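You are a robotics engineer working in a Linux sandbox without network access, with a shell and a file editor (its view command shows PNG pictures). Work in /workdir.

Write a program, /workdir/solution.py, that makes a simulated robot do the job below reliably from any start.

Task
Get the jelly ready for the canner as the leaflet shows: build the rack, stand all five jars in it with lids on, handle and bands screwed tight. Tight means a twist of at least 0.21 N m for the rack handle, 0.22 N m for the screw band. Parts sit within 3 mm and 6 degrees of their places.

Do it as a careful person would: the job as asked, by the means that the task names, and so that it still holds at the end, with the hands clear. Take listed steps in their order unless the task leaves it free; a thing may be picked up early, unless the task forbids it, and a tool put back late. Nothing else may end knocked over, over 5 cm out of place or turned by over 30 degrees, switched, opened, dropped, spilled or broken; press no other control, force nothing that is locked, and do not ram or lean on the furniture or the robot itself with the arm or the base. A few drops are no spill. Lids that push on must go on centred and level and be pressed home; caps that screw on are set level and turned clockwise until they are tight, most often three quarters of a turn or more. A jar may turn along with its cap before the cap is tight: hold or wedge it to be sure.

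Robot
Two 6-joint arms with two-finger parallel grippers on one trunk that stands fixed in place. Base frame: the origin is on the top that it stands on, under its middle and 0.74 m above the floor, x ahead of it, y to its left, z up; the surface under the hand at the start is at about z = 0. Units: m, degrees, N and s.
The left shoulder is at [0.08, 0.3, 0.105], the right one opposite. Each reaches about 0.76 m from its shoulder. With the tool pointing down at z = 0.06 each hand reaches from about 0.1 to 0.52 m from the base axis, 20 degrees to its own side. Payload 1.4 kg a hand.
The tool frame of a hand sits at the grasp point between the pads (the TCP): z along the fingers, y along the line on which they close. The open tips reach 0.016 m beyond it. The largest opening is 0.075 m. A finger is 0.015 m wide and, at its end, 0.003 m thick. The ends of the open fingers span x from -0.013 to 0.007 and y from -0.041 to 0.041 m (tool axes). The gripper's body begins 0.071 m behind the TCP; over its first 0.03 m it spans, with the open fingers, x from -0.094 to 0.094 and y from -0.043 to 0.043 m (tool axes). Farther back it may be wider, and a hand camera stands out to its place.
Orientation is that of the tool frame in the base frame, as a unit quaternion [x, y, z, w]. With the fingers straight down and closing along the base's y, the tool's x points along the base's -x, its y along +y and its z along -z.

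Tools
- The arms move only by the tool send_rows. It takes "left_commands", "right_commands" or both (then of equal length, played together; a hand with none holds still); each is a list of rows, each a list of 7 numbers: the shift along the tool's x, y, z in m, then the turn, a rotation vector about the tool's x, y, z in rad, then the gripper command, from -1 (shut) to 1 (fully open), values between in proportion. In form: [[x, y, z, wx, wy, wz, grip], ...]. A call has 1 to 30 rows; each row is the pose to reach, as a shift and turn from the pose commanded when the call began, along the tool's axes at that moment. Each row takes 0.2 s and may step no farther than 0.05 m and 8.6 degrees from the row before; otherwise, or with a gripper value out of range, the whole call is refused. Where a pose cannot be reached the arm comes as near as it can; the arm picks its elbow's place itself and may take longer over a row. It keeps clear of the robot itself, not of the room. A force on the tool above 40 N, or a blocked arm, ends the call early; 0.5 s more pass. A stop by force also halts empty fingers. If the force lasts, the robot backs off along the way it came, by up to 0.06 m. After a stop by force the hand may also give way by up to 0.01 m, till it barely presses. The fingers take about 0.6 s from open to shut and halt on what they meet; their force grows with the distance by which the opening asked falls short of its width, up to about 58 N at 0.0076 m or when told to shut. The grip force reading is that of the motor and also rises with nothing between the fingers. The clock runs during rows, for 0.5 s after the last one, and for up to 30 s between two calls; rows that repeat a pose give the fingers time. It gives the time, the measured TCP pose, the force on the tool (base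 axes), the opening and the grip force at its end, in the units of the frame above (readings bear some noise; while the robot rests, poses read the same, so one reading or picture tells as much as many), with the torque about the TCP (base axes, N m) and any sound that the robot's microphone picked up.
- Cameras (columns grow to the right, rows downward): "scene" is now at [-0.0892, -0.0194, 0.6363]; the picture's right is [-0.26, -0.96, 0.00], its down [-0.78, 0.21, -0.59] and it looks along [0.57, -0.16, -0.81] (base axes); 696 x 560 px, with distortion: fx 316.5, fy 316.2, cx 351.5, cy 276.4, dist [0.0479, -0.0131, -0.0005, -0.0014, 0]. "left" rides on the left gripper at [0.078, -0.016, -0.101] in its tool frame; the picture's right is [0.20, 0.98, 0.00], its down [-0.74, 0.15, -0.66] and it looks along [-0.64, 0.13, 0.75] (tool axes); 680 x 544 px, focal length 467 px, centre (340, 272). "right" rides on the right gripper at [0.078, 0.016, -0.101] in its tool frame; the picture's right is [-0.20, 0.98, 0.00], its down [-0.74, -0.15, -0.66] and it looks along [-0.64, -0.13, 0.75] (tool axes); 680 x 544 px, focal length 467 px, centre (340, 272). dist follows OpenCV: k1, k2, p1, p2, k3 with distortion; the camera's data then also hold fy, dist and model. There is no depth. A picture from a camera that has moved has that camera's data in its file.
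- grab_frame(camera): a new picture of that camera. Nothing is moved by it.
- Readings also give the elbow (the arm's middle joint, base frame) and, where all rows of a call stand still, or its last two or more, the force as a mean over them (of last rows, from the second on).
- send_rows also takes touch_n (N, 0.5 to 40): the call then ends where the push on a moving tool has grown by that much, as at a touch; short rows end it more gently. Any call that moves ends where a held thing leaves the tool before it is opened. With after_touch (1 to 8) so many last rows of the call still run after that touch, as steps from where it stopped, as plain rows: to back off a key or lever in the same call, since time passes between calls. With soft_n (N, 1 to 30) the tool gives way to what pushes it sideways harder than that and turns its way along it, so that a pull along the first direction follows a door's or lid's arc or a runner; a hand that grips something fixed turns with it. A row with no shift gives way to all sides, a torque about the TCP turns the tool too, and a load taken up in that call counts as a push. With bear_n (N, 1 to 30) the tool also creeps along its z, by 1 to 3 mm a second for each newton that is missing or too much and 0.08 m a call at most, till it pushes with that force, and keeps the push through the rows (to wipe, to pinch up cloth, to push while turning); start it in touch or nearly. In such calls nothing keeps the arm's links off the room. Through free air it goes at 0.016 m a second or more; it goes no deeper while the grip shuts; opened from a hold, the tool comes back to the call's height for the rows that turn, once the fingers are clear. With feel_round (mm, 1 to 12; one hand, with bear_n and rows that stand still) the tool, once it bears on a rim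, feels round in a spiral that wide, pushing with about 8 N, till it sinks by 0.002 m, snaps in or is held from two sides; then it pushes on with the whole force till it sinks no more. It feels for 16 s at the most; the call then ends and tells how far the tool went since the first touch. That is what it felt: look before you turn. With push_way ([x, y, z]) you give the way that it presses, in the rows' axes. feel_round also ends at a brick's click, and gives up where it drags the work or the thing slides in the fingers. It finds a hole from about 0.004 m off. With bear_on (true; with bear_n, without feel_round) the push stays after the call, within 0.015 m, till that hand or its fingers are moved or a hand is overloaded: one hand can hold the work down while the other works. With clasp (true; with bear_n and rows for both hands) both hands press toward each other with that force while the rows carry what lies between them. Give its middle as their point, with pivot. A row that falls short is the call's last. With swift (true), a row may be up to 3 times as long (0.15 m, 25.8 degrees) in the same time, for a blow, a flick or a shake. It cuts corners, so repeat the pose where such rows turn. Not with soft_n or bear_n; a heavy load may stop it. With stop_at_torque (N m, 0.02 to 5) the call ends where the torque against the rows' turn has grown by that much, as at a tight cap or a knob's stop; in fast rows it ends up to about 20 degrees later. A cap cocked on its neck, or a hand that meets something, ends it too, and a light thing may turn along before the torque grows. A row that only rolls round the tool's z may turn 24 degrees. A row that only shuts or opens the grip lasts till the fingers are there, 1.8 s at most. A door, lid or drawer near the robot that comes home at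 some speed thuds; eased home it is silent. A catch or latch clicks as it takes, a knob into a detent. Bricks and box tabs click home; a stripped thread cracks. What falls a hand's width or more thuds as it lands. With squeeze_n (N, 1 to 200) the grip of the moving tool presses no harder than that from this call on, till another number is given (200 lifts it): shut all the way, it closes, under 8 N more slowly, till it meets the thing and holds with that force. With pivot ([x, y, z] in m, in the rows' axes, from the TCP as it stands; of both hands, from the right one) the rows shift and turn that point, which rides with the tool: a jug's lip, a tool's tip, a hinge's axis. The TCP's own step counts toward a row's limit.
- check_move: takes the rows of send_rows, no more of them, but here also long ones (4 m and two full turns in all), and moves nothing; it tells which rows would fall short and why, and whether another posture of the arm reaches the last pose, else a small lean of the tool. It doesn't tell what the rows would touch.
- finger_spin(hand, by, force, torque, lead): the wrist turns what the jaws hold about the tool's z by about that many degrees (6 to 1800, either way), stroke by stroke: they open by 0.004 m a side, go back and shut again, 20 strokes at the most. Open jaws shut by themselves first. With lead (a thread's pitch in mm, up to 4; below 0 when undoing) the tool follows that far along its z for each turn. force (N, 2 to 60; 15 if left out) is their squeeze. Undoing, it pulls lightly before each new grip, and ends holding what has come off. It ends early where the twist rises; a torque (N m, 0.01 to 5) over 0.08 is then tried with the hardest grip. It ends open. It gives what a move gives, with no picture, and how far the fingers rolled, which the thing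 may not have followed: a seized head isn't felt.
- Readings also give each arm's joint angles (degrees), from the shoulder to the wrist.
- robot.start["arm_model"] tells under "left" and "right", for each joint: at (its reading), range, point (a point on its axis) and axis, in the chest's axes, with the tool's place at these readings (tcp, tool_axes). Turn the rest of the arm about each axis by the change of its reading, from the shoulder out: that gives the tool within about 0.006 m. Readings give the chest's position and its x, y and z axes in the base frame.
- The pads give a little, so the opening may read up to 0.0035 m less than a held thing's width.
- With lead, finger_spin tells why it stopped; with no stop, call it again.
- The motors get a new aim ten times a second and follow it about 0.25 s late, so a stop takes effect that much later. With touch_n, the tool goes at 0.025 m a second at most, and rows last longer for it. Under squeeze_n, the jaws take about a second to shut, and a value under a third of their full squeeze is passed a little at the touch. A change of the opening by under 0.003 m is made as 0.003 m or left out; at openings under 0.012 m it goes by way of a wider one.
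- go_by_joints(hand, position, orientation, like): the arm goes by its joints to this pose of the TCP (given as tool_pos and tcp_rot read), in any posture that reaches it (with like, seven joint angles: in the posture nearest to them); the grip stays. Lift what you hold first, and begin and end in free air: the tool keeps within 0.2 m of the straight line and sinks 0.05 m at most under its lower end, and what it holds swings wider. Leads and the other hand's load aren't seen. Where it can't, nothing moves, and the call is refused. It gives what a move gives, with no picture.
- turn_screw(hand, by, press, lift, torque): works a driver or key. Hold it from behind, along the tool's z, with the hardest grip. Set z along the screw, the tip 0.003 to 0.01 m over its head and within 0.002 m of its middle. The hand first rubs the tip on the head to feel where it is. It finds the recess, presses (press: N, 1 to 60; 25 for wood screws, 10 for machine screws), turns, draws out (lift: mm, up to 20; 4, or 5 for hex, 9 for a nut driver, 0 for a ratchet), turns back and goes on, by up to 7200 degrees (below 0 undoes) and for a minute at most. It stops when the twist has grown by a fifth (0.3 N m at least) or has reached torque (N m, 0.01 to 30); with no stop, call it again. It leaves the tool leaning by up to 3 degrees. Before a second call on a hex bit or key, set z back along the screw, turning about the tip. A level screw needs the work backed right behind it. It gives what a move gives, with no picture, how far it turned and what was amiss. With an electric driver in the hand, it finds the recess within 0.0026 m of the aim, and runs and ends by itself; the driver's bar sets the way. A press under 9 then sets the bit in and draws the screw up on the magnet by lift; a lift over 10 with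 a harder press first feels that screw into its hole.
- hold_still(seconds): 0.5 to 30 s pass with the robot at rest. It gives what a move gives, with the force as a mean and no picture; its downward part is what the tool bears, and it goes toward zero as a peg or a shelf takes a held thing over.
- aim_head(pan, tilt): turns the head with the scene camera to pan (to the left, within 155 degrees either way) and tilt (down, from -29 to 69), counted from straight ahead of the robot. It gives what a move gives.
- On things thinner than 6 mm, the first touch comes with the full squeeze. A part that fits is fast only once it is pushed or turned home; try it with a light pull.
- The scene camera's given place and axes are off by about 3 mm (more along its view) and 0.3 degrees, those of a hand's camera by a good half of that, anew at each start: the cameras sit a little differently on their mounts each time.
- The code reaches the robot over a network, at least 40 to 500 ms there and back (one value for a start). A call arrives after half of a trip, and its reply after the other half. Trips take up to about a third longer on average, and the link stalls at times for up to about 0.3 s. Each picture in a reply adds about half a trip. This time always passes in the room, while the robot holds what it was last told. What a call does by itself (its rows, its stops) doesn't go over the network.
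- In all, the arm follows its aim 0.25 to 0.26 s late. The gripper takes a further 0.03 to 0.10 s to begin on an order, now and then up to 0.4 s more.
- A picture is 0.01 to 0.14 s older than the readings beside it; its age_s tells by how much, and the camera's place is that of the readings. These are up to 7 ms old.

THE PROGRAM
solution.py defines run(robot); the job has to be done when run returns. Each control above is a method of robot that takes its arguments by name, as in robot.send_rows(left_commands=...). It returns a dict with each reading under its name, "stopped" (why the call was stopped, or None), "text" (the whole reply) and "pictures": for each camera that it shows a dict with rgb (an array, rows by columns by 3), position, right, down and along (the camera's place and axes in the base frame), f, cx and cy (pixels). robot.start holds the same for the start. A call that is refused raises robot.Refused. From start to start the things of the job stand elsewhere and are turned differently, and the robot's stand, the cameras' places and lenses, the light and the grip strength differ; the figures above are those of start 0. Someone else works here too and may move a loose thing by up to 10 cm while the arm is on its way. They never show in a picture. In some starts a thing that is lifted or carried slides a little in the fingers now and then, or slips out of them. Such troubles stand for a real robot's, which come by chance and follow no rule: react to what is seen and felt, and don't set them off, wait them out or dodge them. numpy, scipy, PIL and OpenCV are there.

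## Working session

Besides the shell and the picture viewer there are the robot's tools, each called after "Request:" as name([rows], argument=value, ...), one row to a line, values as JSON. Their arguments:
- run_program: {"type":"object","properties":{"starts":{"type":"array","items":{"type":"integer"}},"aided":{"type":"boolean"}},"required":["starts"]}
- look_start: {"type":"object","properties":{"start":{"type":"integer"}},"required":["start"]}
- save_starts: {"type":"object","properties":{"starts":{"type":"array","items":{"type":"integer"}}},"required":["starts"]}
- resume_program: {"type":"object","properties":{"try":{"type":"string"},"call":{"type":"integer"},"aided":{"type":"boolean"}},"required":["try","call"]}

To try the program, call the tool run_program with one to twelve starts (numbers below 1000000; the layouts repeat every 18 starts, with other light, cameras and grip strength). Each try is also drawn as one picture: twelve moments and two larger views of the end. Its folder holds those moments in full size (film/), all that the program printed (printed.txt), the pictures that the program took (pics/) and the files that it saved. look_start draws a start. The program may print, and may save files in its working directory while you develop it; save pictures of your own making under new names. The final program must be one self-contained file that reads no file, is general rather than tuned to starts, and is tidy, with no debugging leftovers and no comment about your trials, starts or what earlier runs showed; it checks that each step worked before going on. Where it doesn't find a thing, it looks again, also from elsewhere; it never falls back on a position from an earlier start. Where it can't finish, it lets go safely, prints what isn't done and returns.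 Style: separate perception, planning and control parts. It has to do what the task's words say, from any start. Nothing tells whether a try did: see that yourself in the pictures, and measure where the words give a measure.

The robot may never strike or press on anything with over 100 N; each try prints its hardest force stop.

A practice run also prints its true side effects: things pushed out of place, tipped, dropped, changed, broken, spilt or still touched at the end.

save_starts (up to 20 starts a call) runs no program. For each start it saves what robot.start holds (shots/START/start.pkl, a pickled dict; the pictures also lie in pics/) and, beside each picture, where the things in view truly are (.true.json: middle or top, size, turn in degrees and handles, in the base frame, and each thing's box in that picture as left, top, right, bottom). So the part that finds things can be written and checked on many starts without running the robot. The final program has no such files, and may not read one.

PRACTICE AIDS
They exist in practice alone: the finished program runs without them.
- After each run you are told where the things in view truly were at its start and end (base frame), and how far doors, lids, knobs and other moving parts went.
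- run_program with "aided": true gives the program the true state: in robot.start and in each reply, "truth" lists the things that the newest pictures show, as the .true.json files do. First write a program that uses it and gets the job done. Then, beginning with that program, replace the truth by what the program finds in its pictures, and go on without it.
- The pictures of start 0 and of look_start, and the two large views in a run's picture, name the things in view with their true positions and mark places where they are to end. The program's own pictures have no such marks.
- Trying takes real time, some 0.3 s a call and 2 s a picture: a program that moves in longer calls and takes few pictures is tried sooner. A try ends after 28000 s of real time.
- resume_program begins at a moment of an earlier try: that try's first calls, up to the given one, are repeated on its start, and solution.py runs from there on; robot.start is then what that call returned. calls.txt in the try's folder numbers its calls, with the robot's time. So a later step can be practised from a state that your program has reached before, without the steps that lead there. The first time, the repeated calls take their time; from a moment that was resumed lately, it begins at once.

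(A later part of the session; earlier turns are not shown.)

```bash
cd /workdir; cat dev/src/50_job.py
```

```text
# ---------------------------------------------------------------------------
# The job
# ---------------------------------------------------------------------------

ATTEMPTS, MOST_SETBACKS = 6, 40    # for one step in a row, and in all
FREE_RUN, MOST_RUN = np.radians([1100, 2400])    # turning of the handle: till it may get tight, and at most
MOST_WRINGS = 12    # strokes on a band while the other hand holds the jar
RUN_DOWN = np.radians(450)    # what a band takes from the top of its thread to the lid


class Job:
    def __init__(self, robot):
        self.link, self.world = Link(robot), World()
        self.hands = {side: Hand(self.link, side, self.world) for side in SIDES}
        self.head_home = self.head = tuple(robot.start['head pan, tilt'])
        self.setbacks = 0
        self.shunned = Counter()    # extra costs of the grasps that have failed

    @property
    def planner(self):
        return Planner(self.world, {side: hand.model for side, hand in self.hands.items()}, self.shunned)

    def use(self, side):
        """One hand, with the other out of its way."""
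        self.hands[opposite(side)].park()
        return self.hands[side]

    def park_both(self):
        for hand in self.hands.values():
            hand.park()

    # Looking about

    def head_view(self, pan=0, tilt=0):
        aim = self.head_home[0] + pan, min(self.head_home[1] + tilt, 68)
        if aim != self.head:
            self.head = aim
            self.link.call('aim_head', pan=aim[0], tilt=aim[1])
        view = View(self.link.picture('scene'))
        hide_robot(view, self.hands.values())
        return view

    def head_views(self):
        yield from (self.head_view(*aim) for aim in ((0, 0), (30, 8), (-30, 8), (0, -15)))

    def hand_views(self, side, tools, room):
        hand = self.hands[side]
        hand.opening = FULL_OPENING
        for tool in freed(hand.model, tools, room):
            self.use(side).go(tool, room)
            yield hand.look()

    def views_of(self, middle):
        """Views of a spot from several sides, by the hand that is better placed for it."""
        room = Room(self.world.columns())
        tools = {side: viewpoints(hand.model, middle, room) for side, hand in self.hands.items()}
        side = min(SIDES, key=lambda side: distance(BASES[side], middle) - min(len(tools[side]), 5))
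        yield from self.hand_views(side, tools[side], room)

    def rack_views(self):
        return self.views_of(self.world.rack[:3, 3])

    def all_views(self):
        """Views of the table, the likeliest to show something new first."""
        heads = self.head_views()
        for chosen, count in ((slice(1), 1), (slice(1, None), 3)):
            self.park_both()
            yield from itertools.islice(heads, count)
            for side, hand in self.hands.items():
                yield from self.hand_views(side, list(lookouts(hand.model))[chosen], Room(self.world.columns()))
        yield from self.rack_views()

    def examine(self, kinds):
        """Looks at each doubtful part of these kinds from several sides, to see if it is there and how it lies."""
        world = self.world
        for part in [part for part in world.loose if part.doubtful and part.kind in kinds]:
            middle = part.middle * (1, 1, 0)
            views = list(self.views_of(middle))
            if found := len(views) > 1 and find_fallen(views, world, part.kind, middle):
                world.loose.remove(part)
                world.accept(found)
            else:
                world.lose(part)
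            self.park_both()

    def search(self, kinds):
        """Looks about till no part of these kinds is missing."""
        world, views = self.world, self.all_views()
        while any(map(world.missing, kinds)) and (view := next(views, None)):
            world.update(view)
            note('survey', world=world)  #dev
            self.examine(kinds)
        for kind in filter(world.missing, kinds):
            if kind in world.upset:
                world.suspect(kind, world.rack[:3, 3])
                self.examine([kind])
            if not world.lying_about(kind):
                world.pardon(kind)
        world.unsought -= set(kinds)

    def find_rack(self):
        """Looks afresh where the rack stands and how it is turned. Returns the view that showed it."""
        self.park_both()
        self.world.follow_shifts(self.head_view())
        for view in self.rack_views():
            if locate_rack(view, self.world, wide=True) is not None:
                return view
        raise Setback("the rack doesn't show")

    # Getting ready

    def clear_view(self):
        """Lifts the hands and swings the arms aside."""
        for swing in (0, 1):
            for hand in self.hands.values():
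                q = solve_joints(hand.side, parked(hand.side)) * (swing, 1, 1, 1, 1, 1)
                hand.drive(hand.q, q, 5 + 9 * swing)

    def find_table(self):
        for view in self.head_views():
            if self.world.find_furniture(view):
                self.world.update(view)
                note('survey', world=self.world)  #dev
                return
        raise Setback("the rack plate, the mats or the leaflet don't show")

    def calibrate(self):
        """Finds out, by looking at the plate in several postures, where the hands and their cameras truly are."""
        middle, sightings, guesses = self.world.rack[:3, 3], [], {}
        room = Room([(outline, radius + 0.015, height + 0.025) for outline, radius, height in self.world.columns()])
        for side, hand in self.hands.items():
            views, count = [], len(sightings)
            for view in self.hand_views(side, plate_lookouts(hand.model, middle), room):
                views.append(view)
                if sighting := sight_plate(view, middle):
                    read = solve_joints(side, view.told @ inverse(camera_mount(side)))
                    sightings.append(dict(side=side, read=read, ways=hand.ways.copy(), plate=sighting[0]))
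            hand.go(parked(side), room)
            if len(sightings) < count + 4 or (mount := find_mount(side, views)) is None:
                self.find_table()
                raise Setback(f"the {side} hand's camera doesn't show the plate and the fingers well enough")
            guesses[side] = ArmModel(side, mount, hand.model.home)
            hand.wood = np.median([view.wood for view in views], 0)
        models, plate, errors = calibrate(sightings, guesses, middle)
        note('calibrated', errors=errors * 1e3, moved=(plate[:2, 3] - middle[:2]) * 1e3, truth=('plate', plate))  #dev
        if errors.max() > 0.004:
            self.find_table()
            raise Setback('the sightings of the plate disagree')
        for side, hand in self.hands.items():
            hand.model = models[side]
        self.world.rack = plate @ RACK_ON_PLATE

    # The steps of the leaflet

    def install(self, kind):
        """Gets one more part of a kind into the rack, by way of resting spots if need be."""
        world = self.world
        for _ in range(5):
            if kind not in world.unsought:
                world.update(self.head_view())
            self.examine([kind])
            if kind in world.unsought or not world.lying_about(kind):
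                self.search([kind])
            if not world.open_places(kind):
                return
            if (hop := self.planner.next_hop(kind, world.open_places(kind))) is None:
                if any(map(self.rescue, world.lying_about(kind))):
                    continue
                world.doubt(kind)
                raise Setback(f'no {kind.name} is within reach')
            note('HOP', kind.name, hop=hop)  #dev
            hand, hop.part.frame, place = self.use(hop.side), hop.frame, hop.spot.place
            with self.trying(kind, hop.side, hop.lean):
                hand.take(hop.part, hop.grip, hop.tool)
                under = world.place_under(hop.part) if kind is BAND else None
                if under in world.open_places(BAND) and hand.jar_follows(under):
                    return hand.leave_in(under)
                hand.lift()
                if place is None:
                    hand.set_down(hop.spot)
                else:
                    hand.put_in(place, self.planner.seat_room(kind, place))
                    return self.check_seat(hand.look(), kind, place)
        raise Setback(f'the {kind.name} gets no nearer to its place')

    @contextmanager
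    def trying(self, *grasp_key):
        """Makes a grasp less likely to be chosen again if what is done with it fails."""
        try:
            yield
        except Setback:
            self.shunned[grasp_key] += 0.6
            raise

    def check_seat(self, view, kind, place):
        """Makes sure that a part sits well in the rack. One that doesn't counts as loose again."""
        world = self.world
        stood = world.placed[kind, place]
        if not sits_well(kind, off := measure_seated(view, world, kind, place)):
            note('second look', kind.name, off=off)  #dev
            world.placed[kind, place] = stood
            self.find_rack()
            offs = (measure_seated(view, world, kind, place) for view in self.rack_views())
            off = next((off for off in offs if off is not None), off)
        note('SEATED', kind.name, place=place, off=off, truth=(kind, world.rack @ world.seat(kind, place)), truth2=(JAR if kind in (LID, BAND) else 'plate', world.rack @ world.seat(kind, place)))  #dev
        if not sits_well(kind, off):
            world.unseat(kind, place)
            raise Setback(f"the {kind.name} doesn't sit well")

    @contextmanager
    def turning(self, kind, place):
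        """Brings a hand to a part in the rack that is to be turned.

        Gives the hand, the part, the tool's pose in its frame and the angle of a stroke."""
        part = Part(kind, self.world.rack @ self.world.placed[kind, place])
        if (turning := self.planner.turning(kind, place, part.frame)) is None:
            raise Setback(f'no room to turn the {kind.name}')
        side, lean, tool, angle = turning
        note('TURNING', side, deg=np.degrees(angle), q=np.degrees(solve_joints(side, tool)))  #dev
        hand = self.use(side)
        hand.opening = kind.grips[0].width + TURNING_PLAY
        hold = inverse(part.frame) @ tool
        with self.trying(kind, place, side, lean):
            for back in (0.025, 0.01):
                hand.go(backed(part.frame @ hold, back))
                if not hand.sight(part, place):
                    hand.retreat()
                    self.check_seat(hand.look(), kind, place)
                    raise Setback(f"the {kind.name} doesn't show in its place")
            yield hand, part, hold, angle

    def tighten_handle(self, place):
        """Screws the handle down, feeling for the twist, and bearing on the plate so that it doesn't turn along."""
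        with self.turning(HANDLE, place) as (hand, part, hold, angle):
            for _ in range(int(MOST_RUN / angle)):
                self.world.handle_turn += angle
                near_end = self.world.handle_turn > FREE_RUN
                halts = np.linspace(0, angle, int(angle / 0.18) + 2 if near_end else 3)[1:]
                if hand.stroke(part, hold, halts, 14 if near_end else 6):
                    break
                hand.sight(part, place)
            else:
                raise Setback("the handle doesn't get tight")
        note('HANDLE TIGHT', total=np.degrees(self.world.handle_turn))  #dev
        self.world.tight.add((HANDLE, place))
        hand.retreat(0.025)
        measure_seated(self.find_rack(), self.world, DIVIDER, place)

    def run_down(self, place):
        """Screws a band down as far as it goes before the jar turns along, and makes sure that it has caught."""
        with self.turning(BAND, place) as (hand, part, hold, angle):
            count, high = int(np.ceil(RUN_DOWN / angle)), part.frame[2, 3]
            for _ in range(count):
                hand.stroke(part, hold, [RUN_DOWN / count], 8)
                hand.sight(part, place)
        note('RUN DOWN', high=1e3 * high, now=1e3 * part.frame[2, 3], truth=(BAND, part.frame))  #dev
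        if part.frame[2, 3] > min(high - 0.002, BAND.seat):
            hand.seize(part, BAND.grips[0], part.frame @ hold)
            del self.world.placed[BAND, place]
            if not hand.jar_follows(place):
                raise Setback("the band hasn't caught its thread")
        self.world.seal(place, part.frame)
        if hand.cargo:
            hand.let_go()

    def tighten_band(self, place):
        """Lifts a jar by its band, tightens that while the other hand holds the glass, and stands the jar back."""
        world = self.world
        jar = Part(SEALED_JAR, world.rack @ world.placed[SEALED_JAR, place])
        room = self.planner.seat_room(SEALED_JAR, place)
        for side, lean, tool in self.planner.lifts(place)[:5]:
            if meeting := self.planner.meeting(side, inverse(tool) @ jar.frame, room):
                break
        else:
            raise Setback('the hands find no place to meet')
        note('LIFT', side, lean=lean, q=np.degrees(solve_joints(side, tool)), meet=meeting[0] @ inverse(tool) @ jar.frame)  #dev
        twister, holder = self.use(side), self.hands[opposite(side)]
        with self.trying(SEALED_JAR, side, lean):
            twister.take(jar, SEALED_JAR.grips[0], tool, (0.03,))
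            del world.placed[SEALED_JAR, place]
            twister.lift()
            twister.go(meeting[0])
            self.join(holder, twister, GLASS_GRIP, meeting[1])
            jar, hold = Part(SEALED_JAR, twister.carried), inverse(twister.cargo.frame)
            for _ in range(MOST_WRINGS):
                tight = twister.wring(holder)
                twister.grip_afresh(holder, jar, hold)
                if tight:
                    break
            else:
                raise Setback("the band doesn't get tight")
            world.tight.add((SEALED_JAR, place))
            self.withdraw(holder)
            twister.put_in(place, room)
        self.check_seat(twister.look(), SEALED_JAR, place)

    def join(self, hand, carrier, grip, hold):
        """Grips what the other hand carries, with this pose in its frame. Returns the part in tool axes."""
        carrier.see_cargo()
        part, hand.opening = Part(carrier.cargo.kind, carrier.carried), grip.opening
        hand.go(backed(part.frame @ hold, APPROACH), self.room_beside(carrier))
        part.frame = locate_carried(hand.look(), carrier, part)
        hand.move(backed(part.frame @ hold, APPROACH / 2))
        part.frame = locate_carried(hand.look(), carrier, part)
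        return Part(part.kind, hand.close_on(part, grip, part.frame @ hold, grip.squeeze))

    def room_beside(self, hand):
        return Room(self.world.columns(), hand.mover.body(hand.tool, hand.q))

    def withdraw(self, hand):
        """Takes an empty hand away from whatever it is at, and parks it."""
        if travel(hand.tool, parked(hand.side)) > 0.08:
            if hand.opening < hand.width - 0.003:
                hand.press(0)
                hand.open(min(hand.width + 0.02, FULL_OPENING))
            hand.retreat(APPROACH)
            hand.go(parked(hand.side), self.room_beside(self.hands[opposite(hand.side)]))

    # Setbacks

    def rescue(self, part):
        """Does something about a part that no hand can bring to its place. Returns whether there is something to do."""
        if not part.sure:
            part.sure = part.doubtful = True
        elif overturned(part.kind, part.frame) and (pick := self.planner.best_pick(part)):
            self.turn_over(part, *pick)
        elif part.kind is LID and part.middle[2] < 0.03 and (drag := self.planner.drag(part)):
            side, lean, tool, shift = drag
            note('DRAG', side, lean=lean, tool=tool, shift=1e3 * shift, truth=(LID, part.frame))  #dev
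            self.shunned['drag', side, lean] += 1
            self.use(side).drag(part, tool, shift)
            self.park_both()
        else:
            return False
        return True

    def turn_over(self, part, side, grip, lean, tool):
        """Takes a part up by its underside and passes it to the other hand, which sets it down."""
        giver, taker, kind = self.use(side), self.hands[opposite(side)], part.kind
        note('TURN OVER', kind.name, side, lean=lean, at=part.frame, truth=(kind, part.frame))  #dev
        with self.trying(kind, side, lean):
            giver.take(part, grip, tool)
            giver.lift()
            grip = PASSING_GRIP if kind is LID else kind.grips[0]
            if (passing := self.planner.passing(side, giver.cargo, grip)) is None:
                raise Setback('the hands find no place to meet')
            giver.go(passing[0])
            taker.cargo, taker.grip, taker.load = self.join(taker, giver, grip, passing[1]), grip, kind.weight
        giver.let_go()
        self.recover()

    def recover(self):
        """Sets down what a hand still holds and gets both arms out of the way."""
        for hand in self.hands.values():
            if hand.cargo and hand.opening:
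                hand.shut(hand.grip.squeeze)
            if hand.cargo and not hand.holds(hand.grip):
                self.world.drop(Part(hand.cargo.kind, hand.carried))
                hand.cargo, hand.load = None, 0.0
        for hand in sorted(self.hands.values(), key=lambda hand: hand.cargo is not None):
            if hand.cargo:
                with suppress(Setback):
                    hand.lift()
                if (spot := self.planner.nearest_rest(hand.side, hand.cargo, hand.grip)) is None:
                    raise Setback(f'no room to set the {hand.cargo.kind.name} down')
                hand.set_down(spot)
            self.withdraw(hand)

    def clear_up(self):
        """Recovers, if need be by putting a cargo down where it is. Returns whether the hands are clear."""
        if any(self.attempt(self.recover) for _ in range(3)):
            return True
        for hand in self.hands.values():
            if hand.cargo:
                self.attempt(hand.abandon)
        return self.persist(self.recover)

    def attempt(self, step, *arguments):
        """Tries a step. Returns whether it has worked."""
        try:
            step(*arguments)
        except Setback as setback:
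            self.setbacks += 1
            print(f'Setback: {setback}.')
            note('SETBACK', str(setback), trace=True)  #dev
            return False
        return True

    def persist(self, step):
        return any(self.attempt(step) for _ in range(ATTEMPTS))

    def steps_left(self):
        """The steps that can be taken now, in the leaflet's order."""
        screwing = {HANDLE: self.tighten_handle, BAND: self.run_down, SEALED_JAR: self.tighten_band}
        for kind in (SEALED_JAR, *KINDS):
            yield from ((screwing[kind], place) for place in self.world.not_tight(kind))
            if self.world.open_places(kind):
                yield self.install, kind

    def take_steps(self):
        """Takes step after step, leaving out those that keep failing. Returns whether the robot can go on."""
        failures = Counter()
        while step := next((step for step in self.steps_left() if failures[step] < ATTEMPTS), None):
            if self.attempt(*step):
                del failures[step]
                continue
            failures[step] += 1
            if self.setbacks > MOST_SETBACKS or not self.clear_up():
                return False
            self.attempt(self.find_rack)
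        return True

    def work(self):
        self.clear_view()
        if self.persist(self.find_table) and self.persist(self.calibrate):
            self.attempt(self.search, KINDS)
            if self.take_steps():
                self.take_steps()

    def finish(self):
        """Lets go, clears the hands and says what is left undone."""
        if self.world.rack is not None:
            self.clear_up()
        undone = self.world.undone()
        print('Not done: ' + '; '.join(undone) + '.' if undone else 'The rack is built and all five jars are sealed.')


def run(robot):
    job = Job(robot)
    watch(job)  #dev
    job.attempt(job.work)
    job.finish()
```

```bash
cd /workdir; cat dev/src/41_hand.py
```

```text
# ---------------------------------------------------------------------------
# Control: what a hand can do with a part
# ---------------------------------------------------------------------------

HARDEST_GRIP = 60
HANDLE_TWIST, BAND_TWIST = 0.3, 0.43    # N m as felt, well over what counts as tight

# How a part is offered to its place, try by try: tipped by so many degrees, nearer to the camera and aside in mm.
PLAIN_OFFERS = ((0, 0, 0), (0, 0, 0), (0, 0.8, 0), (0, -0.8, 0), (0, 0, 0.8), (0, 0, -0.8), (0, 1.5, 0), (0, -1.5, 0))
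OFFERS = {LID: ((0, 0, 0), (0, 0, 1.2), (0, 0, -1.2), (0, 0, 0)),
          BAND: ((6, 0.7, 0), (0, 0, 0), (10, 1, 0), (6, 1.2, 0), (0, 0.5, 0), (6, 0.3, 0), (0, -0.5, 0), (10, 0.4, 0),
                 (6, 0.7, 0.6), (6, 0.7, -0.6), (6, -0.2, 0), (10, 1.6, 0))}


class Hand(Arm):
    def __init__(self, link, side, world):
        super().__init__(link, side)
        self.world = world
        self.cargo, self.grip = None, None    # the part that it holds, in tool axes, and how

    @property
    def foot(self):
        return self.cargo.frame[:3, 3]

    @property
    def carried(self):
        return self.tool @ self.cargo.frame

    @property
    def ahead(self):
        """The level direction that leads away from the camera."""
        return unit(np.cross(self.tool[:3, 1], UP))

    @property
    def lean(self):
        """The angle in degrees that the hand makes with its cargo's axis."""
        return np.degrees(np.arctan2(-self.cargo.frame[0, 2], -self.cargo.frame[2, 2]))

    @property
    def mover(self):
        return Mover(self.model, self.grip.width if self.cargo else self.opening, self.cargo)

    def holds(self, grip):
        return abs(self.width + 0.001 - grip.width) < 0.0035

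    # Getting about

    def go(self, tool, room=None):
        """Goes to a pose by a free route."""
        corners = self.mover.route(self.tool, tool, room or Room(self.world.columns()))
        if corners is None:
            raise Setback(f'the {self.side} arm finds no free way')
        note('go', legs=[round(100 * span(a, b)) for a, b in zip(corners, corners[1:])], to=tool)  #dev
        for a, b in zip(corners, corners[1:]):
            self.drive(a, b, span(a, b) / (0.032 if self.cargo else 0.042))
            if np.abs(self.q - b).max() > 0.04:
                note('ASTRAY', by=np.degrees(self.q - b))  #dev
                self.reset_aim()
                self.drive(self.q, b, 2)

    def park(self):
        if travel(self.tool, parked(self.side)) > 0.08:
            self.go(parked(self.side))

    def retreat(self, far=0.035):
        """Draws the fingers back along their length, as far as the arm can."""
        for tool in (backed(self.tool, far * share) for share in (1, 0.7, 0.4)):
            if self.model.joints(tool, 0) is not None:
                return self.move(tool)

    # Taking up and setting down

    def close_on(self, part, grip, tool, squeeze):
        """Goes the last of the way and grips. Returns the part's pose in tool axes."""
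        for _ in range(2):
            self.move(tool, 0.01)
            if np.linalg.norm(gap(self.tool, tool)[:3]) < 0.002:
                break
        if travel(self.tool, tool) > 0.015:
            raise Setback(f"the hand doesn't get to the {part.kind.name}")
        before = self.tool  #dev
        with suppress(Setback):
            self.shut(squeeze)
        note('shut', width=self.width * 1e3, miss=gap(tool, before), moved=gap(before, self.tool))  #dev
        if not self.holds(grip):
            raise Setback(f'the fingers missed the {part.kind.name}')
        held = inverse(self.tool) @ part.frame
        return shifted(held, -apply(held, grip.height * UP) * (0, 1, 0))

    def seize(self, part, grip, tool):
        """Makes a part its cargo. A lid has to lie at the very tips, or they would land on the jar before it does."""
        flat = part.kind is LID and part.frame[2, 3] < self.world.ground(part.middle) + 0.006
        held = self.close_on(part, grip, backed(tool, 0, -0.0035 * flat), grip.squeeze)
        if part.kind is LID and not flat and (too_deep := grip.depth - held[2, 3]) > 0.0016:
            self.open(grip.width + 0.008)
            held = self.close_on(part, grip, backed(tool, too_deep / 3), grip.squeeze)
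        self.cargo, self.grip, self.load = Part(part.kind, held), grip, part.kind.weight

    def take(self, part, grip, tool, backs=(APPROACH, APPROACH / 2)):
        """Comes up to a part, looking at it from these distances, and grips it."""
        self.opening = grip.opening
        self.go(backed(tool, backs[0]))
        for count in range(5):
            before, seen = part.frame, locate(self.look(), self.world, part, 0.008 if count else 0.02)
            if seen is None:
                self.world.lose(part)
                raise Setback(f'the {part.kind.name} is not where it was')
            part.frame, part.sure, tool = seen, True, seen @ inverse(before) @ tool
            if seen[:3, 2] @ before[:3, 2] < 0.85 or part.kind is LID and seen[2, 3] < before[2, 3] - 0.006:
                raise Setback(f'the {part.kind.name} lies otherwise than it seemed to')
            if count >= len(backs) - 1 and distance(*(apply(f, grip.height * UP) for f in (before, seen))) < 0.004:
                break
            room = Room(self.world.columns(part))
            if part in self.world.loose and self.mover.crowding(backed(tool, 0, 0.004), room)[0] > 1:
                better = stance(self.model, part.kind, grip, Spot(seen, empty=False), inverse(seen) @ tool, room)[1]
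                tool = tool if better is None else better
            self.go(backed(tool, backs[min(count + 1, len(backs) - 1)]))
        try:
            self.seize(part, grip, tool)
        except Setback:
            part.misses += 1
            if part.misses % 3 == 0:
                self.world.lose(part)
            raise
        self.world.take(part)

    def lift(self):
        """Raises the cargo from where it stood or lay, and clear of the stud or the rings if that was in the rack."""
        tool = lifted(self.carried, self.tool)
        if self.world.in_rack(self.carried[:3, 3]):
            lowest = hull_points(self.cargo.kind, self.carried)[:, 2].min()
            tool = backed(self.tool, 0, max(self.cargo.kind.entry + HOVER - lowest, 0.01))
        if self.model.joints(tool, -0.02) is None:
            self.rise_to(apply(tool, self.foot)[2])
        else:
            self.move(tool, 0.008)

    def rise_to(self, height):
        self.move(self.model.tool(self.landing(self.q, self.foot, height)), 0.006)

    def see_cargo(self):
        """Looks how the cargo sits in the fingers. Returns the view with the cargo masked, or None if that's hidden."""
        view = self.look()
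        if not self.holds(self.grip):
            raise Setback(f'the {self.cargo.kind.name} has slipped')
        hide_nearer(view, [part for part in self.world.racked() if part.kind is HANDLE], self.carried[:3, 3])
        if (held := locate_in_hand(view, self.tool, self.cargo, self.grip)) is None:
            return None
        self.cargo.frame = held
        hide_part(view, Part(self.cargo.kind, self.carried))
        return view

    def over(self, frame, height):
        """The tool's pose from which the shoulder alone would lower the cargo by this height into that pose."""
        q = self.model.joints(frame @ inverse(self.cargo.frame), 0)
        if q is None:
            raise Setback(f'the place for the {self.cargo.kind.name} is out of reach')
        return self.model.tool(self.landing(q, self.foot, frame[2, 3] + height))

    def facing(self, spot, room):
        """The pose that the cargo is to take at a spot: that way round which suits the arm."""
        tool = stance(self.model, self.cargo.kind, self.grip, spot, inverse(self.cargo.frame), room)[1]
        if tool is None:
            raise Setback(f'no room to put the {self.cargo.kind.name} down')
        return tool @ self.cargo.frame

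    def let_go(self):
        self.cargo, self.load = None, 0.0
        self.press(0)
        self.open(self.grip.opening)
        self.retreat()

    def set_down(self, spot):
        """Brings the cargo to a resting spot and lowers it till it stands."""
        kind, frame = self.cargo.kind, self.facing(spot, Room(self.world.columns()))
        self.go(self.over(frame, 0.025))
        self.see_cargo()
        self.move(self.over(frame, HOVER))
        self.lower(self.foot, frame[2, 3] - 0.008)
        note('set down', at=self.carried, truth=(kind, frame))  #dev
        self.world.loose.append(Part(kind, shifted(frame, -spot.above * UP), sure=not spot.above))
        self.let_go()

    def drag(self, lid, tool, shift):
        """Sets the fingertips on a lid that lies flat, and draws it along. It may lag behind."""
        self.opening, lid.doubtful = DRAG_OPENING, True
        self.go(backed(tool, APPROACH))
        self.move(backed(tool, 0, 0.012), 0.01)
        touch = self.lower(FINGERTIP, self.world.ground(lid.middle))
        note('on lid', tip=1e3 * apply(self.tool, FINGERTIP), force=self.force, truth=(LID, lid.frame))  #dev
        if touch > lid.middle[2] + 0.01:
            raise Setback("the fingertips don't get down to the lid")
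        start, way = self.tool, shift - max(touch - self.world.ground(lid.middle + shift) - 0.005, 0) * UP
        self.pass_through([shifted(start, part * way) for part in np.linspace(0, 1, 16)], -3 * UP)
        lid.frame = shifted(lid.frame, shift / 2)
        note('dragged', tip=1e3 * apply(self.tool, FINGERTIP), force=self.force)  #dev
        self.move(backed(self.tool, 0, 0.02))

    def abandon(self):
        """Lowers the cargo onto whatever is below it and lets go."""
        with suppress(Setback):
            self.lower(self.foot, -0.005, touch_n=6)
        self.world.drop(Part(self.cargo.kind, self.carried))
        self.let_go()

    # Putting into the rack

    def aim_at(self, place, spin):
        """Hovers with the cargo till it and its place show in line. Returns its entry pose and the last view."""
        world, kind = self.world, self.cargo.kind
        rise, hover = pose(place=(kind.entry - kind.seat) * UP), HOVER + 0.012 * (kind is BAND)
        entry = world.rack @ world.seat(kind, place) @ rise @ spin
        for count in range(5):
            tool = self.over(entry, hover)
            if travel(self.tool, tool) > 0.03:
                self.go(tool)
            else:
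                self.move(tool)
            if (view := self.see_cargo()) is None or (seat := locate_seat(view, world, kind, place)) is None:
                hover += 0.005
                continue
            entry = levelled(seat @ rise) @ spin
            miss = gap(self.model.tool(self.landing(self.q, self.foot, entry[2, 3])) @ self.cargo.frame, entry)
            note('aim', miss=miss)  #dev
            if count > 2 or np.linalg.norm(miss[:3]) < 0.0025 and np.linalg.norm(miss[3:]) < 0.03:
                return entry, view
        if view is not None:
            world.refuse(kind, place)
        raise Setback(f"the {kind.name} or its place doesn't show")

    def feel_down(self, entry, depth):
        """Lowers the cargo through its entry pose, by that depth at most. Returns how far it has gone in."""
        self.trim(self.foot, entry[:3, 3], self.cargo.kind.slack)
        sunk = entry[2, 3] - self.lower(self.foot, entry[2, 3] - depth)
        note('lowered', sunk=1e3 * sunk, off=1e3 * (self.carried - entry)[:2, 3], truth=(self.cargo.kind, entry))  #dev
        return sunk

    def slide_in(self, entry):
        """Lowers the cargo onto the stud or into its ring. Returns whether it went all the way."""
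        depth = self.cargo.kind.entry - self.cargo.kind.seat
        if self.feel_down(entry, 0.01) < 0.005:
            return False
        self.move(shifted(entry, -depth * UP) @ inverse(self.cargo.frame), 0.006)
        self.press(3)
        note('slid', above=1e3 * (self.carried[2, 3] - entry[2, 3] + depth))  #dev
        if self.carried[2, 3] < entry[2, 3] - depth + 0.0035:
            return True
        self.move(backed(entry @ inverse(self.cargo.frame), 0, 0.005), 0.006)
        return False

    def lay_on(self, entry):
        """Lowers the lid onto the jar's rim. Returns whether it lies there.

        If a fingertip beside it lands on the rim first, it falls the last bit and is then pinched into line."""
        if (sunk := self.feel_down(entry, 0.006)) < -0.0042:
            return False
        if sunk < 0.001:
            self.rise_to(self.carried[2, 3] + 0.0012)
            self.open(self.grip.width + 0.004)
            self.open(self.grip.opening)
            self.lower(self.foot, entry[2, 3] - 0.003)
            self.shut(self.grip.squeeze)
            note('pinched', w=1e3 * self.width, z=1e3 * (self.carried - entry)[2, 3], truth=(LID, entry))  #dev
        return True

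    def start_on(self, entry):
        """Sets the handle on the stud and gives it a first turn. Returns whether it stands on the thread."""
        for _ in range(3):
            self.feel_down(entry, 0.009)
            if (better := self.better_entry(entry)) is None:
                self.turn(entry, -FIRST_TURN, push=-5 * UP)
                self.press(1)
                return self.better_entry(entry) is None
            entry = better
            self.rise_to(self.carried[2, 3] + 0.012)
            self.move(self.over(entry, HOVER))
        return False

    def better_entry(self, entry):
        """The pose to try next if the handle has landed beside the middle of the stud, else None."""
        if (view := self.see_cargo()) is None or (rack := locate_rack(view, self.world)) is None:
            return None if distance(self.carried[:3, 3], entry[:3, 3]) < 0.00135 else entry
        stud, foot = apply(rack, STUD_TOP * UP), self.carried[:3, 3]
        sunk_in, on_top = (view.on_level(view.project(foot), stud[2] - depth) for depth in (0.0023, 0))
        note('on stud', foot=(foot - stud) * 1e3, sunk_in=(sunk_in - stud) * 1e3, truth=(HANDLE, entry))  #dev
        return None if distance(sunk_in, stud) < 0.0013 else pose(entry[:3, :3], stud + foot - on_top)

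    def tilt_on(self, entry):
        """Lowers the band over its lid, near side first if it is tipped. Returns whether it is on the thread."""
        tipped_over = np.hypot(*entry[:2, 2]) > 0.05
        if self.feel_down(entry, 0.005) > (-0.0015 if tipped_over else 0.0015):
            level = shifted(levelled(self.carried, entry[2, 3] - 0.0085), 0.0005 * tipped_over * self.ahead)
            self.pass_through([blend(self.tool, level @ inverse(self.cargo.frame), k / 6) for k in range(1, 7)])
        self.press(3)
        self.see_cargo()
        note('tilted on', foot=1e3 * (self.carried - entry)[:3, 3], truth=(BAND, entry))  #dev
        return self.carried[2, 3] < entry[2, 3] - 0.0037

    def jar_follows(self, place):
        """Raises the band a little. If its jar comes along, it stands that back and returns True."""
        low = self.carried[2, 3]
        self.rise_to(low + 0.016)
        if (view := self.see_cargo()) is None or not hangs_on(view, self.world, self.carried, place):
            return False
        self.lower(self.foot, low - 0.003)
        return True

    def offer(self, place, spin):
        """One try at getting the cargo into its place. Returns whether it is in; if not, it hovers over it again."""
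        kind = self.cargo.kind
        entry, view = self.aim_at(place, spin)
        if (beneath := {HANDLE: DIVIDER, BAND: LID}.get(kind)) and shows_amiss(view, self.world, beneath, place):
            self.rise_to(self.carried[2, 3] + 0.008)
            if (view := self.see_cargo()) is not None and shows_amiss(view, self.world, beneath, place):
                self.world.unseat(beneath, place)
                raise Setback(f"the {beneath.name} doesn't sit well")
        if {HANDLE: self.start_on, LID: self.lay_on, BAND: self.tilt_on}.get(kind, self.slide_in)(entry):
            return True
        if kind is BAND:
            return self.jar_follows(place)
        self.rise_to(self.carried[2, 3] + 0.012)
        return False

    def put_in(self, place, room):
        """Brings the cargo to its place in the rack and lets go once it sits there."""
        world, kind = self.world, self.cargo.kind
        seat = world.rack @ world.seat(kind, place)
        frame = self.facing(Spot(seat, place), room)
        across = unit((frame @ inverse(self.cargo.frame))[:3, 1] * (1, 1, 0))
        for tilt, nearer, aside in OFFERS.get(kind, PLAIN_OFFERS):
            shift = (aside * across - nearer * np.cross(across, UP)) / 1000
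            offered = pose(rot(-np.radians(tilt) * across) @ frame[:3, :3], frame[:3, 3] + shift)
            if self.offer(place, inverse(seat) @ offered):
                return self.leave_in(place)
            if not kind.seat_leans[0] - 5 < self.lean < kind.seat_leans[1] + 5:
                raise Setback(f'the {kind.name} has swivelled in the fingers')
        world.refuse(kind, place)
        raise Setback(f"the {kind.name} doesn't go into its place")

    def leave_in(self, place):
        self.world.put(self.cargo.kind, place)
        self.let_go()

    # Screwing

    def sight(self, part, place):
        """Looks where a part in the rack stands now. Returns whether it shows."""
        if (seen := locate_racked(self.look(), self.world, part.kind.shape, part.frame, place)) is not None:
            part.frame = pose(part.frame[:3, :3], seen[:3, 3])
        return seen is not None

    def stroke(self, part, hold, halts, push):
        """Grips a part in the rack and turns it clockwise, halting at these angles to feel the twist.

        Lets go and returns True as soon as that has been high twice; else it turns back for the next stroke."""
        grip, made, high = part.kind.grips[0], 0, 0
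        self.close_on(part, grip, part.frame @ hold, HARDEST_GRIP)
        start = self.tool
        for angle in halts:
            self.turn(part.frame, made - angle, turned(start, part.frame, -made), -push * UP)
            made, high = angle, (high + 1) * (self.twist_about(part.frame) > HANDLE_TWIST)
            note('stroke', deg=np.degrees(made), z=part.frame[2, 3] * 1e3, twist=self.twist_about(part.frame), force=self.force, truth=(part.kind, part.frame), truth2=('plate', part.frame))  #dev
            if high == 2:
                break
        self.press(0)
        self.open(grip.width + TURNING_PLAY)
        if high < 2:
            self.turn(part.frame, made, backed(turned(part.frame @ hold, part.frame, -made), 0.008))
        return high == 2

    def wring(self, holder):
        """Gives the band one stroke while the other hand holds the glass. Returns whether both feel it tight."""
        start, jar = self.tool, self.carried
        idle = np.array([hand.twist_about(jar) for hand in (self, holder)])
        with suppress(Setback):
            for angle in np.linspace(0, TWIST, 9)[1:]:
                self.pass_through([turned(start, jar, -angle)], 0 * UP)
                felt = np.abs([hand.twist_about(jar) for hand in (self, holder)] - idle)
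                note('wring', deg=np.degrees(angle), felt=felt, idle=idle, force=np.r_[self.force, holder.force], w=1e3 * np.array([self.width, holder.width]), truth=(BAND, jar), truth2=(JAR, jar))  #dev
                if felt.mean() > BAND_TWIST and felt.min() > BAND_TWIST / 2 or felt[0] > 2 * BAND_TWIST:
                    return True
        return False

    def grip_afresh(self, holder, jar, hold):
        """Lets the other hand bear the jar, turns back, and takes its band again with this pose in its frame."""
        self.press(0)
        self.load = 0.0
        self.open(self.grip.width + TURNING_PLAY)
        self.move(backed(jar.frame @ hold, 0.006))
        jar.frame = locate_carried(self.look(), holder, jar)
        self.seize(jar, self.grip, jar.frame @ hold)
```

```bash
cd /workdir; cat dev/src/23_parts.py; cat tmp/sub.py; cat dev/build.sh
```

```text
# ---------------------------------------------------------------------------
# The parts
# ---------------------------------------------------------------------------

LEANS = (-30, -20, -10, 0, 10, 20, 30, 40)
STEEP_LEANS = (-90, -75, -60, -52, -45, -38, 45, 52, 60, 75, 90)
CROSS_LEANS = (-120, -105, -90, -75, -60, 75, 90, 105, 120)
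UNDER_LEANS = (140, 155, 170, 180, 190, 205, 220)    # for what lies upside down
KNOB_LEANS = (-90, -75, -60, -10, 0, 10, 15, 20, 30, 40, 45, 52, 60, 75, 90)    # at which the knob doesn't hide the rod


@dataclass(frozen=True)
class Grip:
    """A way to hold a part between the pads."""

    height: float           # of the gripped spot over the part's foot
    width: float
    depth: float = 0.008    # how far beyond the TCP that spot lies
    squeeze: float = 25
    leans: tuple = LEANS    # angles in degrees that the hand may make with the part's axis
    play: float = 0.016     # how much wider the fingers open to pass it
    rescue: bool = False    # only for a part that has fallen

    @property
    def opening(self):
        return self.width + self.play


@dataclass(eq=False)
class Kind:
    """What is known of a sort of part. Heights count from its foot."""

    name: str
    shape: Turned
    hull: list              # cylinders (radius, from, to) that enclose it
    marks: list             # spots (colour, point, size) by which it shows from afar
    least: tuple            # how well those marks and its outline have to show
    rests: list             # poses in which it may lie on a level top
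    seat: float             # height of its foot in the finished rack
    entry: float            # height of its foot where it begins to go into that seat
    grips: list             # the first is the one by which it is put there
    paint: Paint            # for finding it however it has fallen
    count: int = 1
    falls: tuple = ()       # further poses in which it may lie once it has been dropped
    slack: float = 0.0003   # how far off its seat's axis it may be as it goes in
    folds: int = 36         # turns about its z that leave it the same
    weight: float = 0.1
    tilt: float = 1.0       # how far it may be tipped on its way
    seat_leans: tuple = (-30, 40)    # how far the hand may lean, in degrees, and still see it go in
    fussy: float = 1.5      # how much a lean counts against a grasp there


def lying(middle, height, headings, slope=0.0):
    """Poses on the side, with the point `middle` of the axis over the origin at that height."""
    return [pose(rot(UP * np.radians(angle)) @ rot((0, np.pi / 2 - slope, 0)), height * UP) @ pose(place=-middle * UP)
            for angle in headings]


RINGS = [0.0658 * heading(0.4 * np.pi * k) for k in range(5)]
STUD_TOP, PUCK_TOP, KNOB, BAND_ON_JAR = 0.053, 0.017, 0.099, 0.0513
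BAND_SECTION = np.array([(22.4, 0), (24.6, 0), (24.6, 13.5), (17.1, 13.5)]) / 1000
JAR_BODY = [(0, 3.4), (23.2, 3.4), (23.2, 40.6), (17.45, 47.7)]
JELLY = [(0, 4), (23, 4), (23, 40), (17.5, 48), (17.5, 51)]
JAR_RIMS = [(23.2, 3.4), (23.2, 40.6), (26, 2.2)]
JAR_WALLS = [[(23.2, 3.4), (23.2, 40.6)], [(26, 1), (26, 40.6)], [(23.2, 40.6), (17.45, 47.7)]]
LIDDED_JAR = Turned(JAR_BODY + [(17.45, 62), (22, 62), (22, 63.3), (0, 63.3)],
                    JAR_RIMS + [(22, 62), (22, 63.3), (8, 63.3)], JAR_WALLS)
BELLY_GRIPS = [Grip(height, 0.052, 0.008, 40, LEANS + STEEP_LEANS + (-120, -105, 105, 115, 128) + leans, 0.014, True)
               for height, leans in ((0.033, ()), (0.018, UNDER_LEANS))]
PLATE = Turned([(0, 0), (30, 0), (30, 6), (0, 6)], [(104, 6)])

SPACER = Kind(
    'spacer', Turned([(4.35, 0), (10, 0), (10, 26), (4.35, 26)],
                     [(9.3, 26), (5.05, 26), (10, 0.75), (5.05, 0)], [[(10, 1), (10, 25)]]),
    hull=[(0.01, 0, 0.026)], marks=[('steel', z * UP, 0.005) for z in (0.007, 0.019)], least=(0.25, 0.45),
    rests=[pose()] + lying(0.013, 0.01, range(0, 180, 20)), seat=0.006, entry=STUD_TOP,
    grips=[Grip(0.019, 0.02, squeeze=20, leans=LEANS + STEEP_LEANS)],
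    paint=Paint(steel=[(4.35, 0), (10, 0), (10, 26), (4.35, 26)]))
DIVIDER = Kind(
    'divider', Wheel(([(4.6, 0), (13, 0), (13, 14), (4.6, 14)], [(12.3, 14), (4.6, 14)], [[(13, 3), (13, 13)]]),
                     [middle + 0.0019 * UP for middle in RINGS], 0.02945, 0.0016),
    hull=[(0.097, 0, 0.0035), (0.013, 0, 0.014)],
    marks=[('steel', middle + 0.0295 * out, 0.002) for middle in RINGS for out in ring(8)[0]], least=(0.025, 0.42),
    rests=[pose(rot(UP * np.radians(angle))) for angle in range(0, 72, 4)], seat=0.032, entry=STUD_TOP, folds=5,
    grips=[Grip(0.009, 0.025, 0.0115, 40)], weight=0.5, paint=Paint(steel=[(13, 0), (13, 14), (4.6, 14)]))
HANDLE = Kind(
    'handle', Wheel(([(0, 0), (8.3, 0), (9, 0.7), (9, 11.3), (5, 15.3), (5, 86.3), (11, 86.3), (14.4, 87.7),
                      (15.8, 91.1), (15.8, 106.9), (14.4, 110.3), (11, 111.7), (0, 111.7)], [(9, 0.7), (9, 11.3)],
                     [[(9, 0.7), (9, 11.3)], [(5, 15.3), (5, 86.3)], [(15.8, 91.1), (15.8, 106.9)]]),
                    [0.0911 * UP, 0.1069 * UP], 0.011, 0.0048),
    hull=[(0.009, 0, 0.086), (0.016, 0.086, 0.112)],
    marks=[('knob', KNOB * UP, 0.008)] + [('steel', z * UP, 0.003) for z in np.arange(0.005, 0.08, 0.014)],
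    least=(0.08, 0.52), rests=[pose()] + lying(KNOB, 0.0165, range(0, 360, 6), 0.078), seat=0.046, entry=STUD_TOP,
    grips=[Grip(KNOB, 0.0316, 0.003, 40, KNOB_LEANS)]
    + [Grip(height, 0.01, 0.011, 40, CROSS_LEANS, 0.012) for height in (0.055, 0.03)],
    weight=0.5, seat_leans=(-60, 20),
    paint=Paint(knob=[(0, 86.3), (11, 86.3), (15.8, 91.1), (15.8, 106.9), (11, 111.7), (0, 111.7)]))
JAR = Kind(
    'jar', Turned(JAR_BODY + [(17.45, 53.6), (0, 53.6)], JAR_RIMS + [(17.45, 53.6), (20.8, 61), (17.6, 61)], JAR_WALLS),
    hull=[(0.026, 0, 0.047), (0.022, 0.047, 0.062)],
    marks=[('jelly', 0.012 * UP, 0.012)] + [('red', z * UP, 0.012) for z in (0.005, 0.025, 0.05)], least=(0.25, 0.25),
    rests=[pose()], falls=lying(0.031, 0.026, range(0, 360, 20)), seat=0.006, entry=0.036, count=5, slack=0.0007,
    grips=[Grip(0.055, 0.042, 0.0095, leans=LEANS + STEEP_LEANS), *BELLY_GRIPS],
    weight=1.3, tilt=0.2, paint=Paint(red=JELLY + [(0, 53)]))
LID = Kind(
    'lid', Turned([(0, -2), (16.5, -2), (16.5, 0), (22, 0), (22, 1.3), (0, 1.3)],
                  [(22, 1.3), (22, 0), (8, 1.3), (16.5, -2)]),
    hull=[(0.022, 0, 0.002)], marks=[('steel', 0.014 * out, 0.009) for out in ring(8)[0]], least=(0.1, 0.6),
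    rests=[pose(place=0.011 * UP)], falls=[pose(rot((0, angle, 0)), 0.002 * UP) for angle in (0, np.pi)],
    seat=0.068, entry=0.07, count=5, slack=0.0004, seat_leans=(-10, 40), fussy=3,
    grips=[Grip(0.0005, 0.044, 0.0122, 8), Grip(0.0005, 0.044, 0.0132, 3, UNDER_LEANS, rescue=True)],
    paint=Paint(steel=[(0, 0), (22, 0), (22, 1.3), (0, 1.3)]))
BAND = Kind(
    'band', Turned([(22.4, 0), (24.6, 0), (24.5, 12.8), (23.85, 13.5), (17.1, 13.5), (17.1, 12.5), (22.4, 12.5)],
                   [(23.85, 13.5), (17.1, 13.5), (24.6, 0.1), (24.25, 2.35), (22.4, 0)], [[(24.55, 3), (24.55, 12)]]),
    hull=[(0.0246, 0, 0.0135)], marks=[('gold', 0.021 * out + 0.012 * UP, 0.004) for out in ring(10)[0]],
    least=(0.08, 0.45), rests=[pose()], seat=0.062, entry=0.0693, count=5, seat_leans=(-20, 40), fussy=6,
    paint=Paint(gold=[(17.1, 12.5), (22.4, 12.5), (22.4, 0), (24.6, 0), (24.6, 13.5), (17.1, 13.5)]),
    falls=[pose(rot((0, np.pi, 0)), 0.0135 * UP)] + lying(0.00675, 0.0246, range(0, 360, 20)),
    grips=[Grip(0.008, 0.0495, 0.009, leans=LEANS + (-120, -90, -60, -45, 45, 60, 90, 120)),
           Grip(0.0055, 0.0495, 0.009, leans=UNDER_LEANS, rescue=True)])
SEALED_JAR = replace(
    JAR, name='sealed jar',
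    shape=Turned(JAR_BODY + [(17.45, 51.3), (24.6, 51.3), (24.5, 64.1), (23.85, 64.8), (0, 64.8)],
                 JAR_RIMS + [(23.85, 64.8), (17.1, 64.8), (24.6, 51.4), (24.25, 53.65)],
                 JAR_WALLS + [[(24.55, 54.3), (24.55, 63.3)]]),
    hull=[(0.026, 0, 0.065)], marks=[('red', z * UP, 0.012) for z in (0.008, 0.03)] + [('gold', 0.058 * UP, 0.012)],
    least=(0.1, 0.25), grips=[Grip(BAND_ON_JAR + 0.008, 0.0495, 0.009, 60, LEANS + STEEP_LEANS), *BELLY_GRIPS],
    weight=1.4, tilt=0.3, paint=Paint(red=JELLY, gold=[(18, 51.3), (24.6, 51.3), (24.6, 64.8), (17.1, 64.8)]))
GLASS_GRIP = Grip(0.016, 0.052, 0.004, 60, play=0.023)
PASSING_GRIP = replace(LID.grips[0], depth=0.008)    # by which a hand takes a lid over from the other
KINDS = (SPACER, DIVIDER, HANDLE, JAR, LID, BAND)    # in the leaflet's order
GREY = (SPACER, DIVIDER, LID)                        # like the plate, so that on it they show only from close by


def hull_points(kind, frame):
    return apply(frame, np.vstack([ring(int(8 + 500 * radius))[0] * radius + z * UP for radius, low, high in kind.hull
                                   for z in np.linspace(low, high, int((high - low) / 0.012) + 2)]))


def end_for_end(kind, frame, share=1.0):
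    """The pose of a part that is turned over about the point at half that share of its height."""
    return frame @ pose(rot((0, np.pi, 0)), share * kind.hull[-1][2] * UP)


@dataclass(eq=False)
class Part:
    kind: Kind
    frame: np.ndarray
    sure: bool = False        # seen from close by, or set down by a hand
    doubtful: bool = False    # to be looked at from several sides before it is believed
    misses: int = 0           # how often the fingers have failed to grip it

    @property
    def middle(self):
        return apply(self.frame, self.kind.hull[-1][2] / 2 * UP)

    @property
    def upright(self):
        return abs(self.frame[2, 2]) > 0.7

    def near(self, others, reach):
        return any(distance(self.middle, other.middle) < reach for other in others)

    def columns(self):
        """The room that it takes, as columns for a map of heights."""
        slope = np.hypot(*self.frame[:2, 2])
        ends = [(apply(self.frame, [low * UP, high * UP]), radius) for radius, low, high in self.kind.hull]
        return [(axis, radius, axis[:, 2].max() + radius * slope) for axis, radius in ends]


def sub(f,a,b,n=1):
    p='/workdir/dev/src/'+f.replace('.py','')+'.py' if not f.startswith('/') else f; s=open(p).read(); assert s.count(a)>=1,(f,a); open(p,'w').write(s.replace(a,b) if n==0 else s.replace(a,b,n))
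def between(f,a,b,new):
    p='/workdir/dev/src/'+f.replace('.py','')+'.py' if not f.startswith('/') else f; s=open(p).read(); i=s.index(a); j=s.index(b,i+1) if b else len(s); open(p,'w').write(s[:i]+new+s[j:])
#!/bin/bash
# build.sh [final | extra.py]
cd /workdir/dev
if [ "$1" = final ]; then cat src/*.py | grep -v '#dev$' > ../solution.py; else cat src/*.py watch.py $1 > ../solution.py; fi
python3 -m py_compile ../solution.py && python3 -m pyflakes ../solution.py 2>/dev/null | head -20
```

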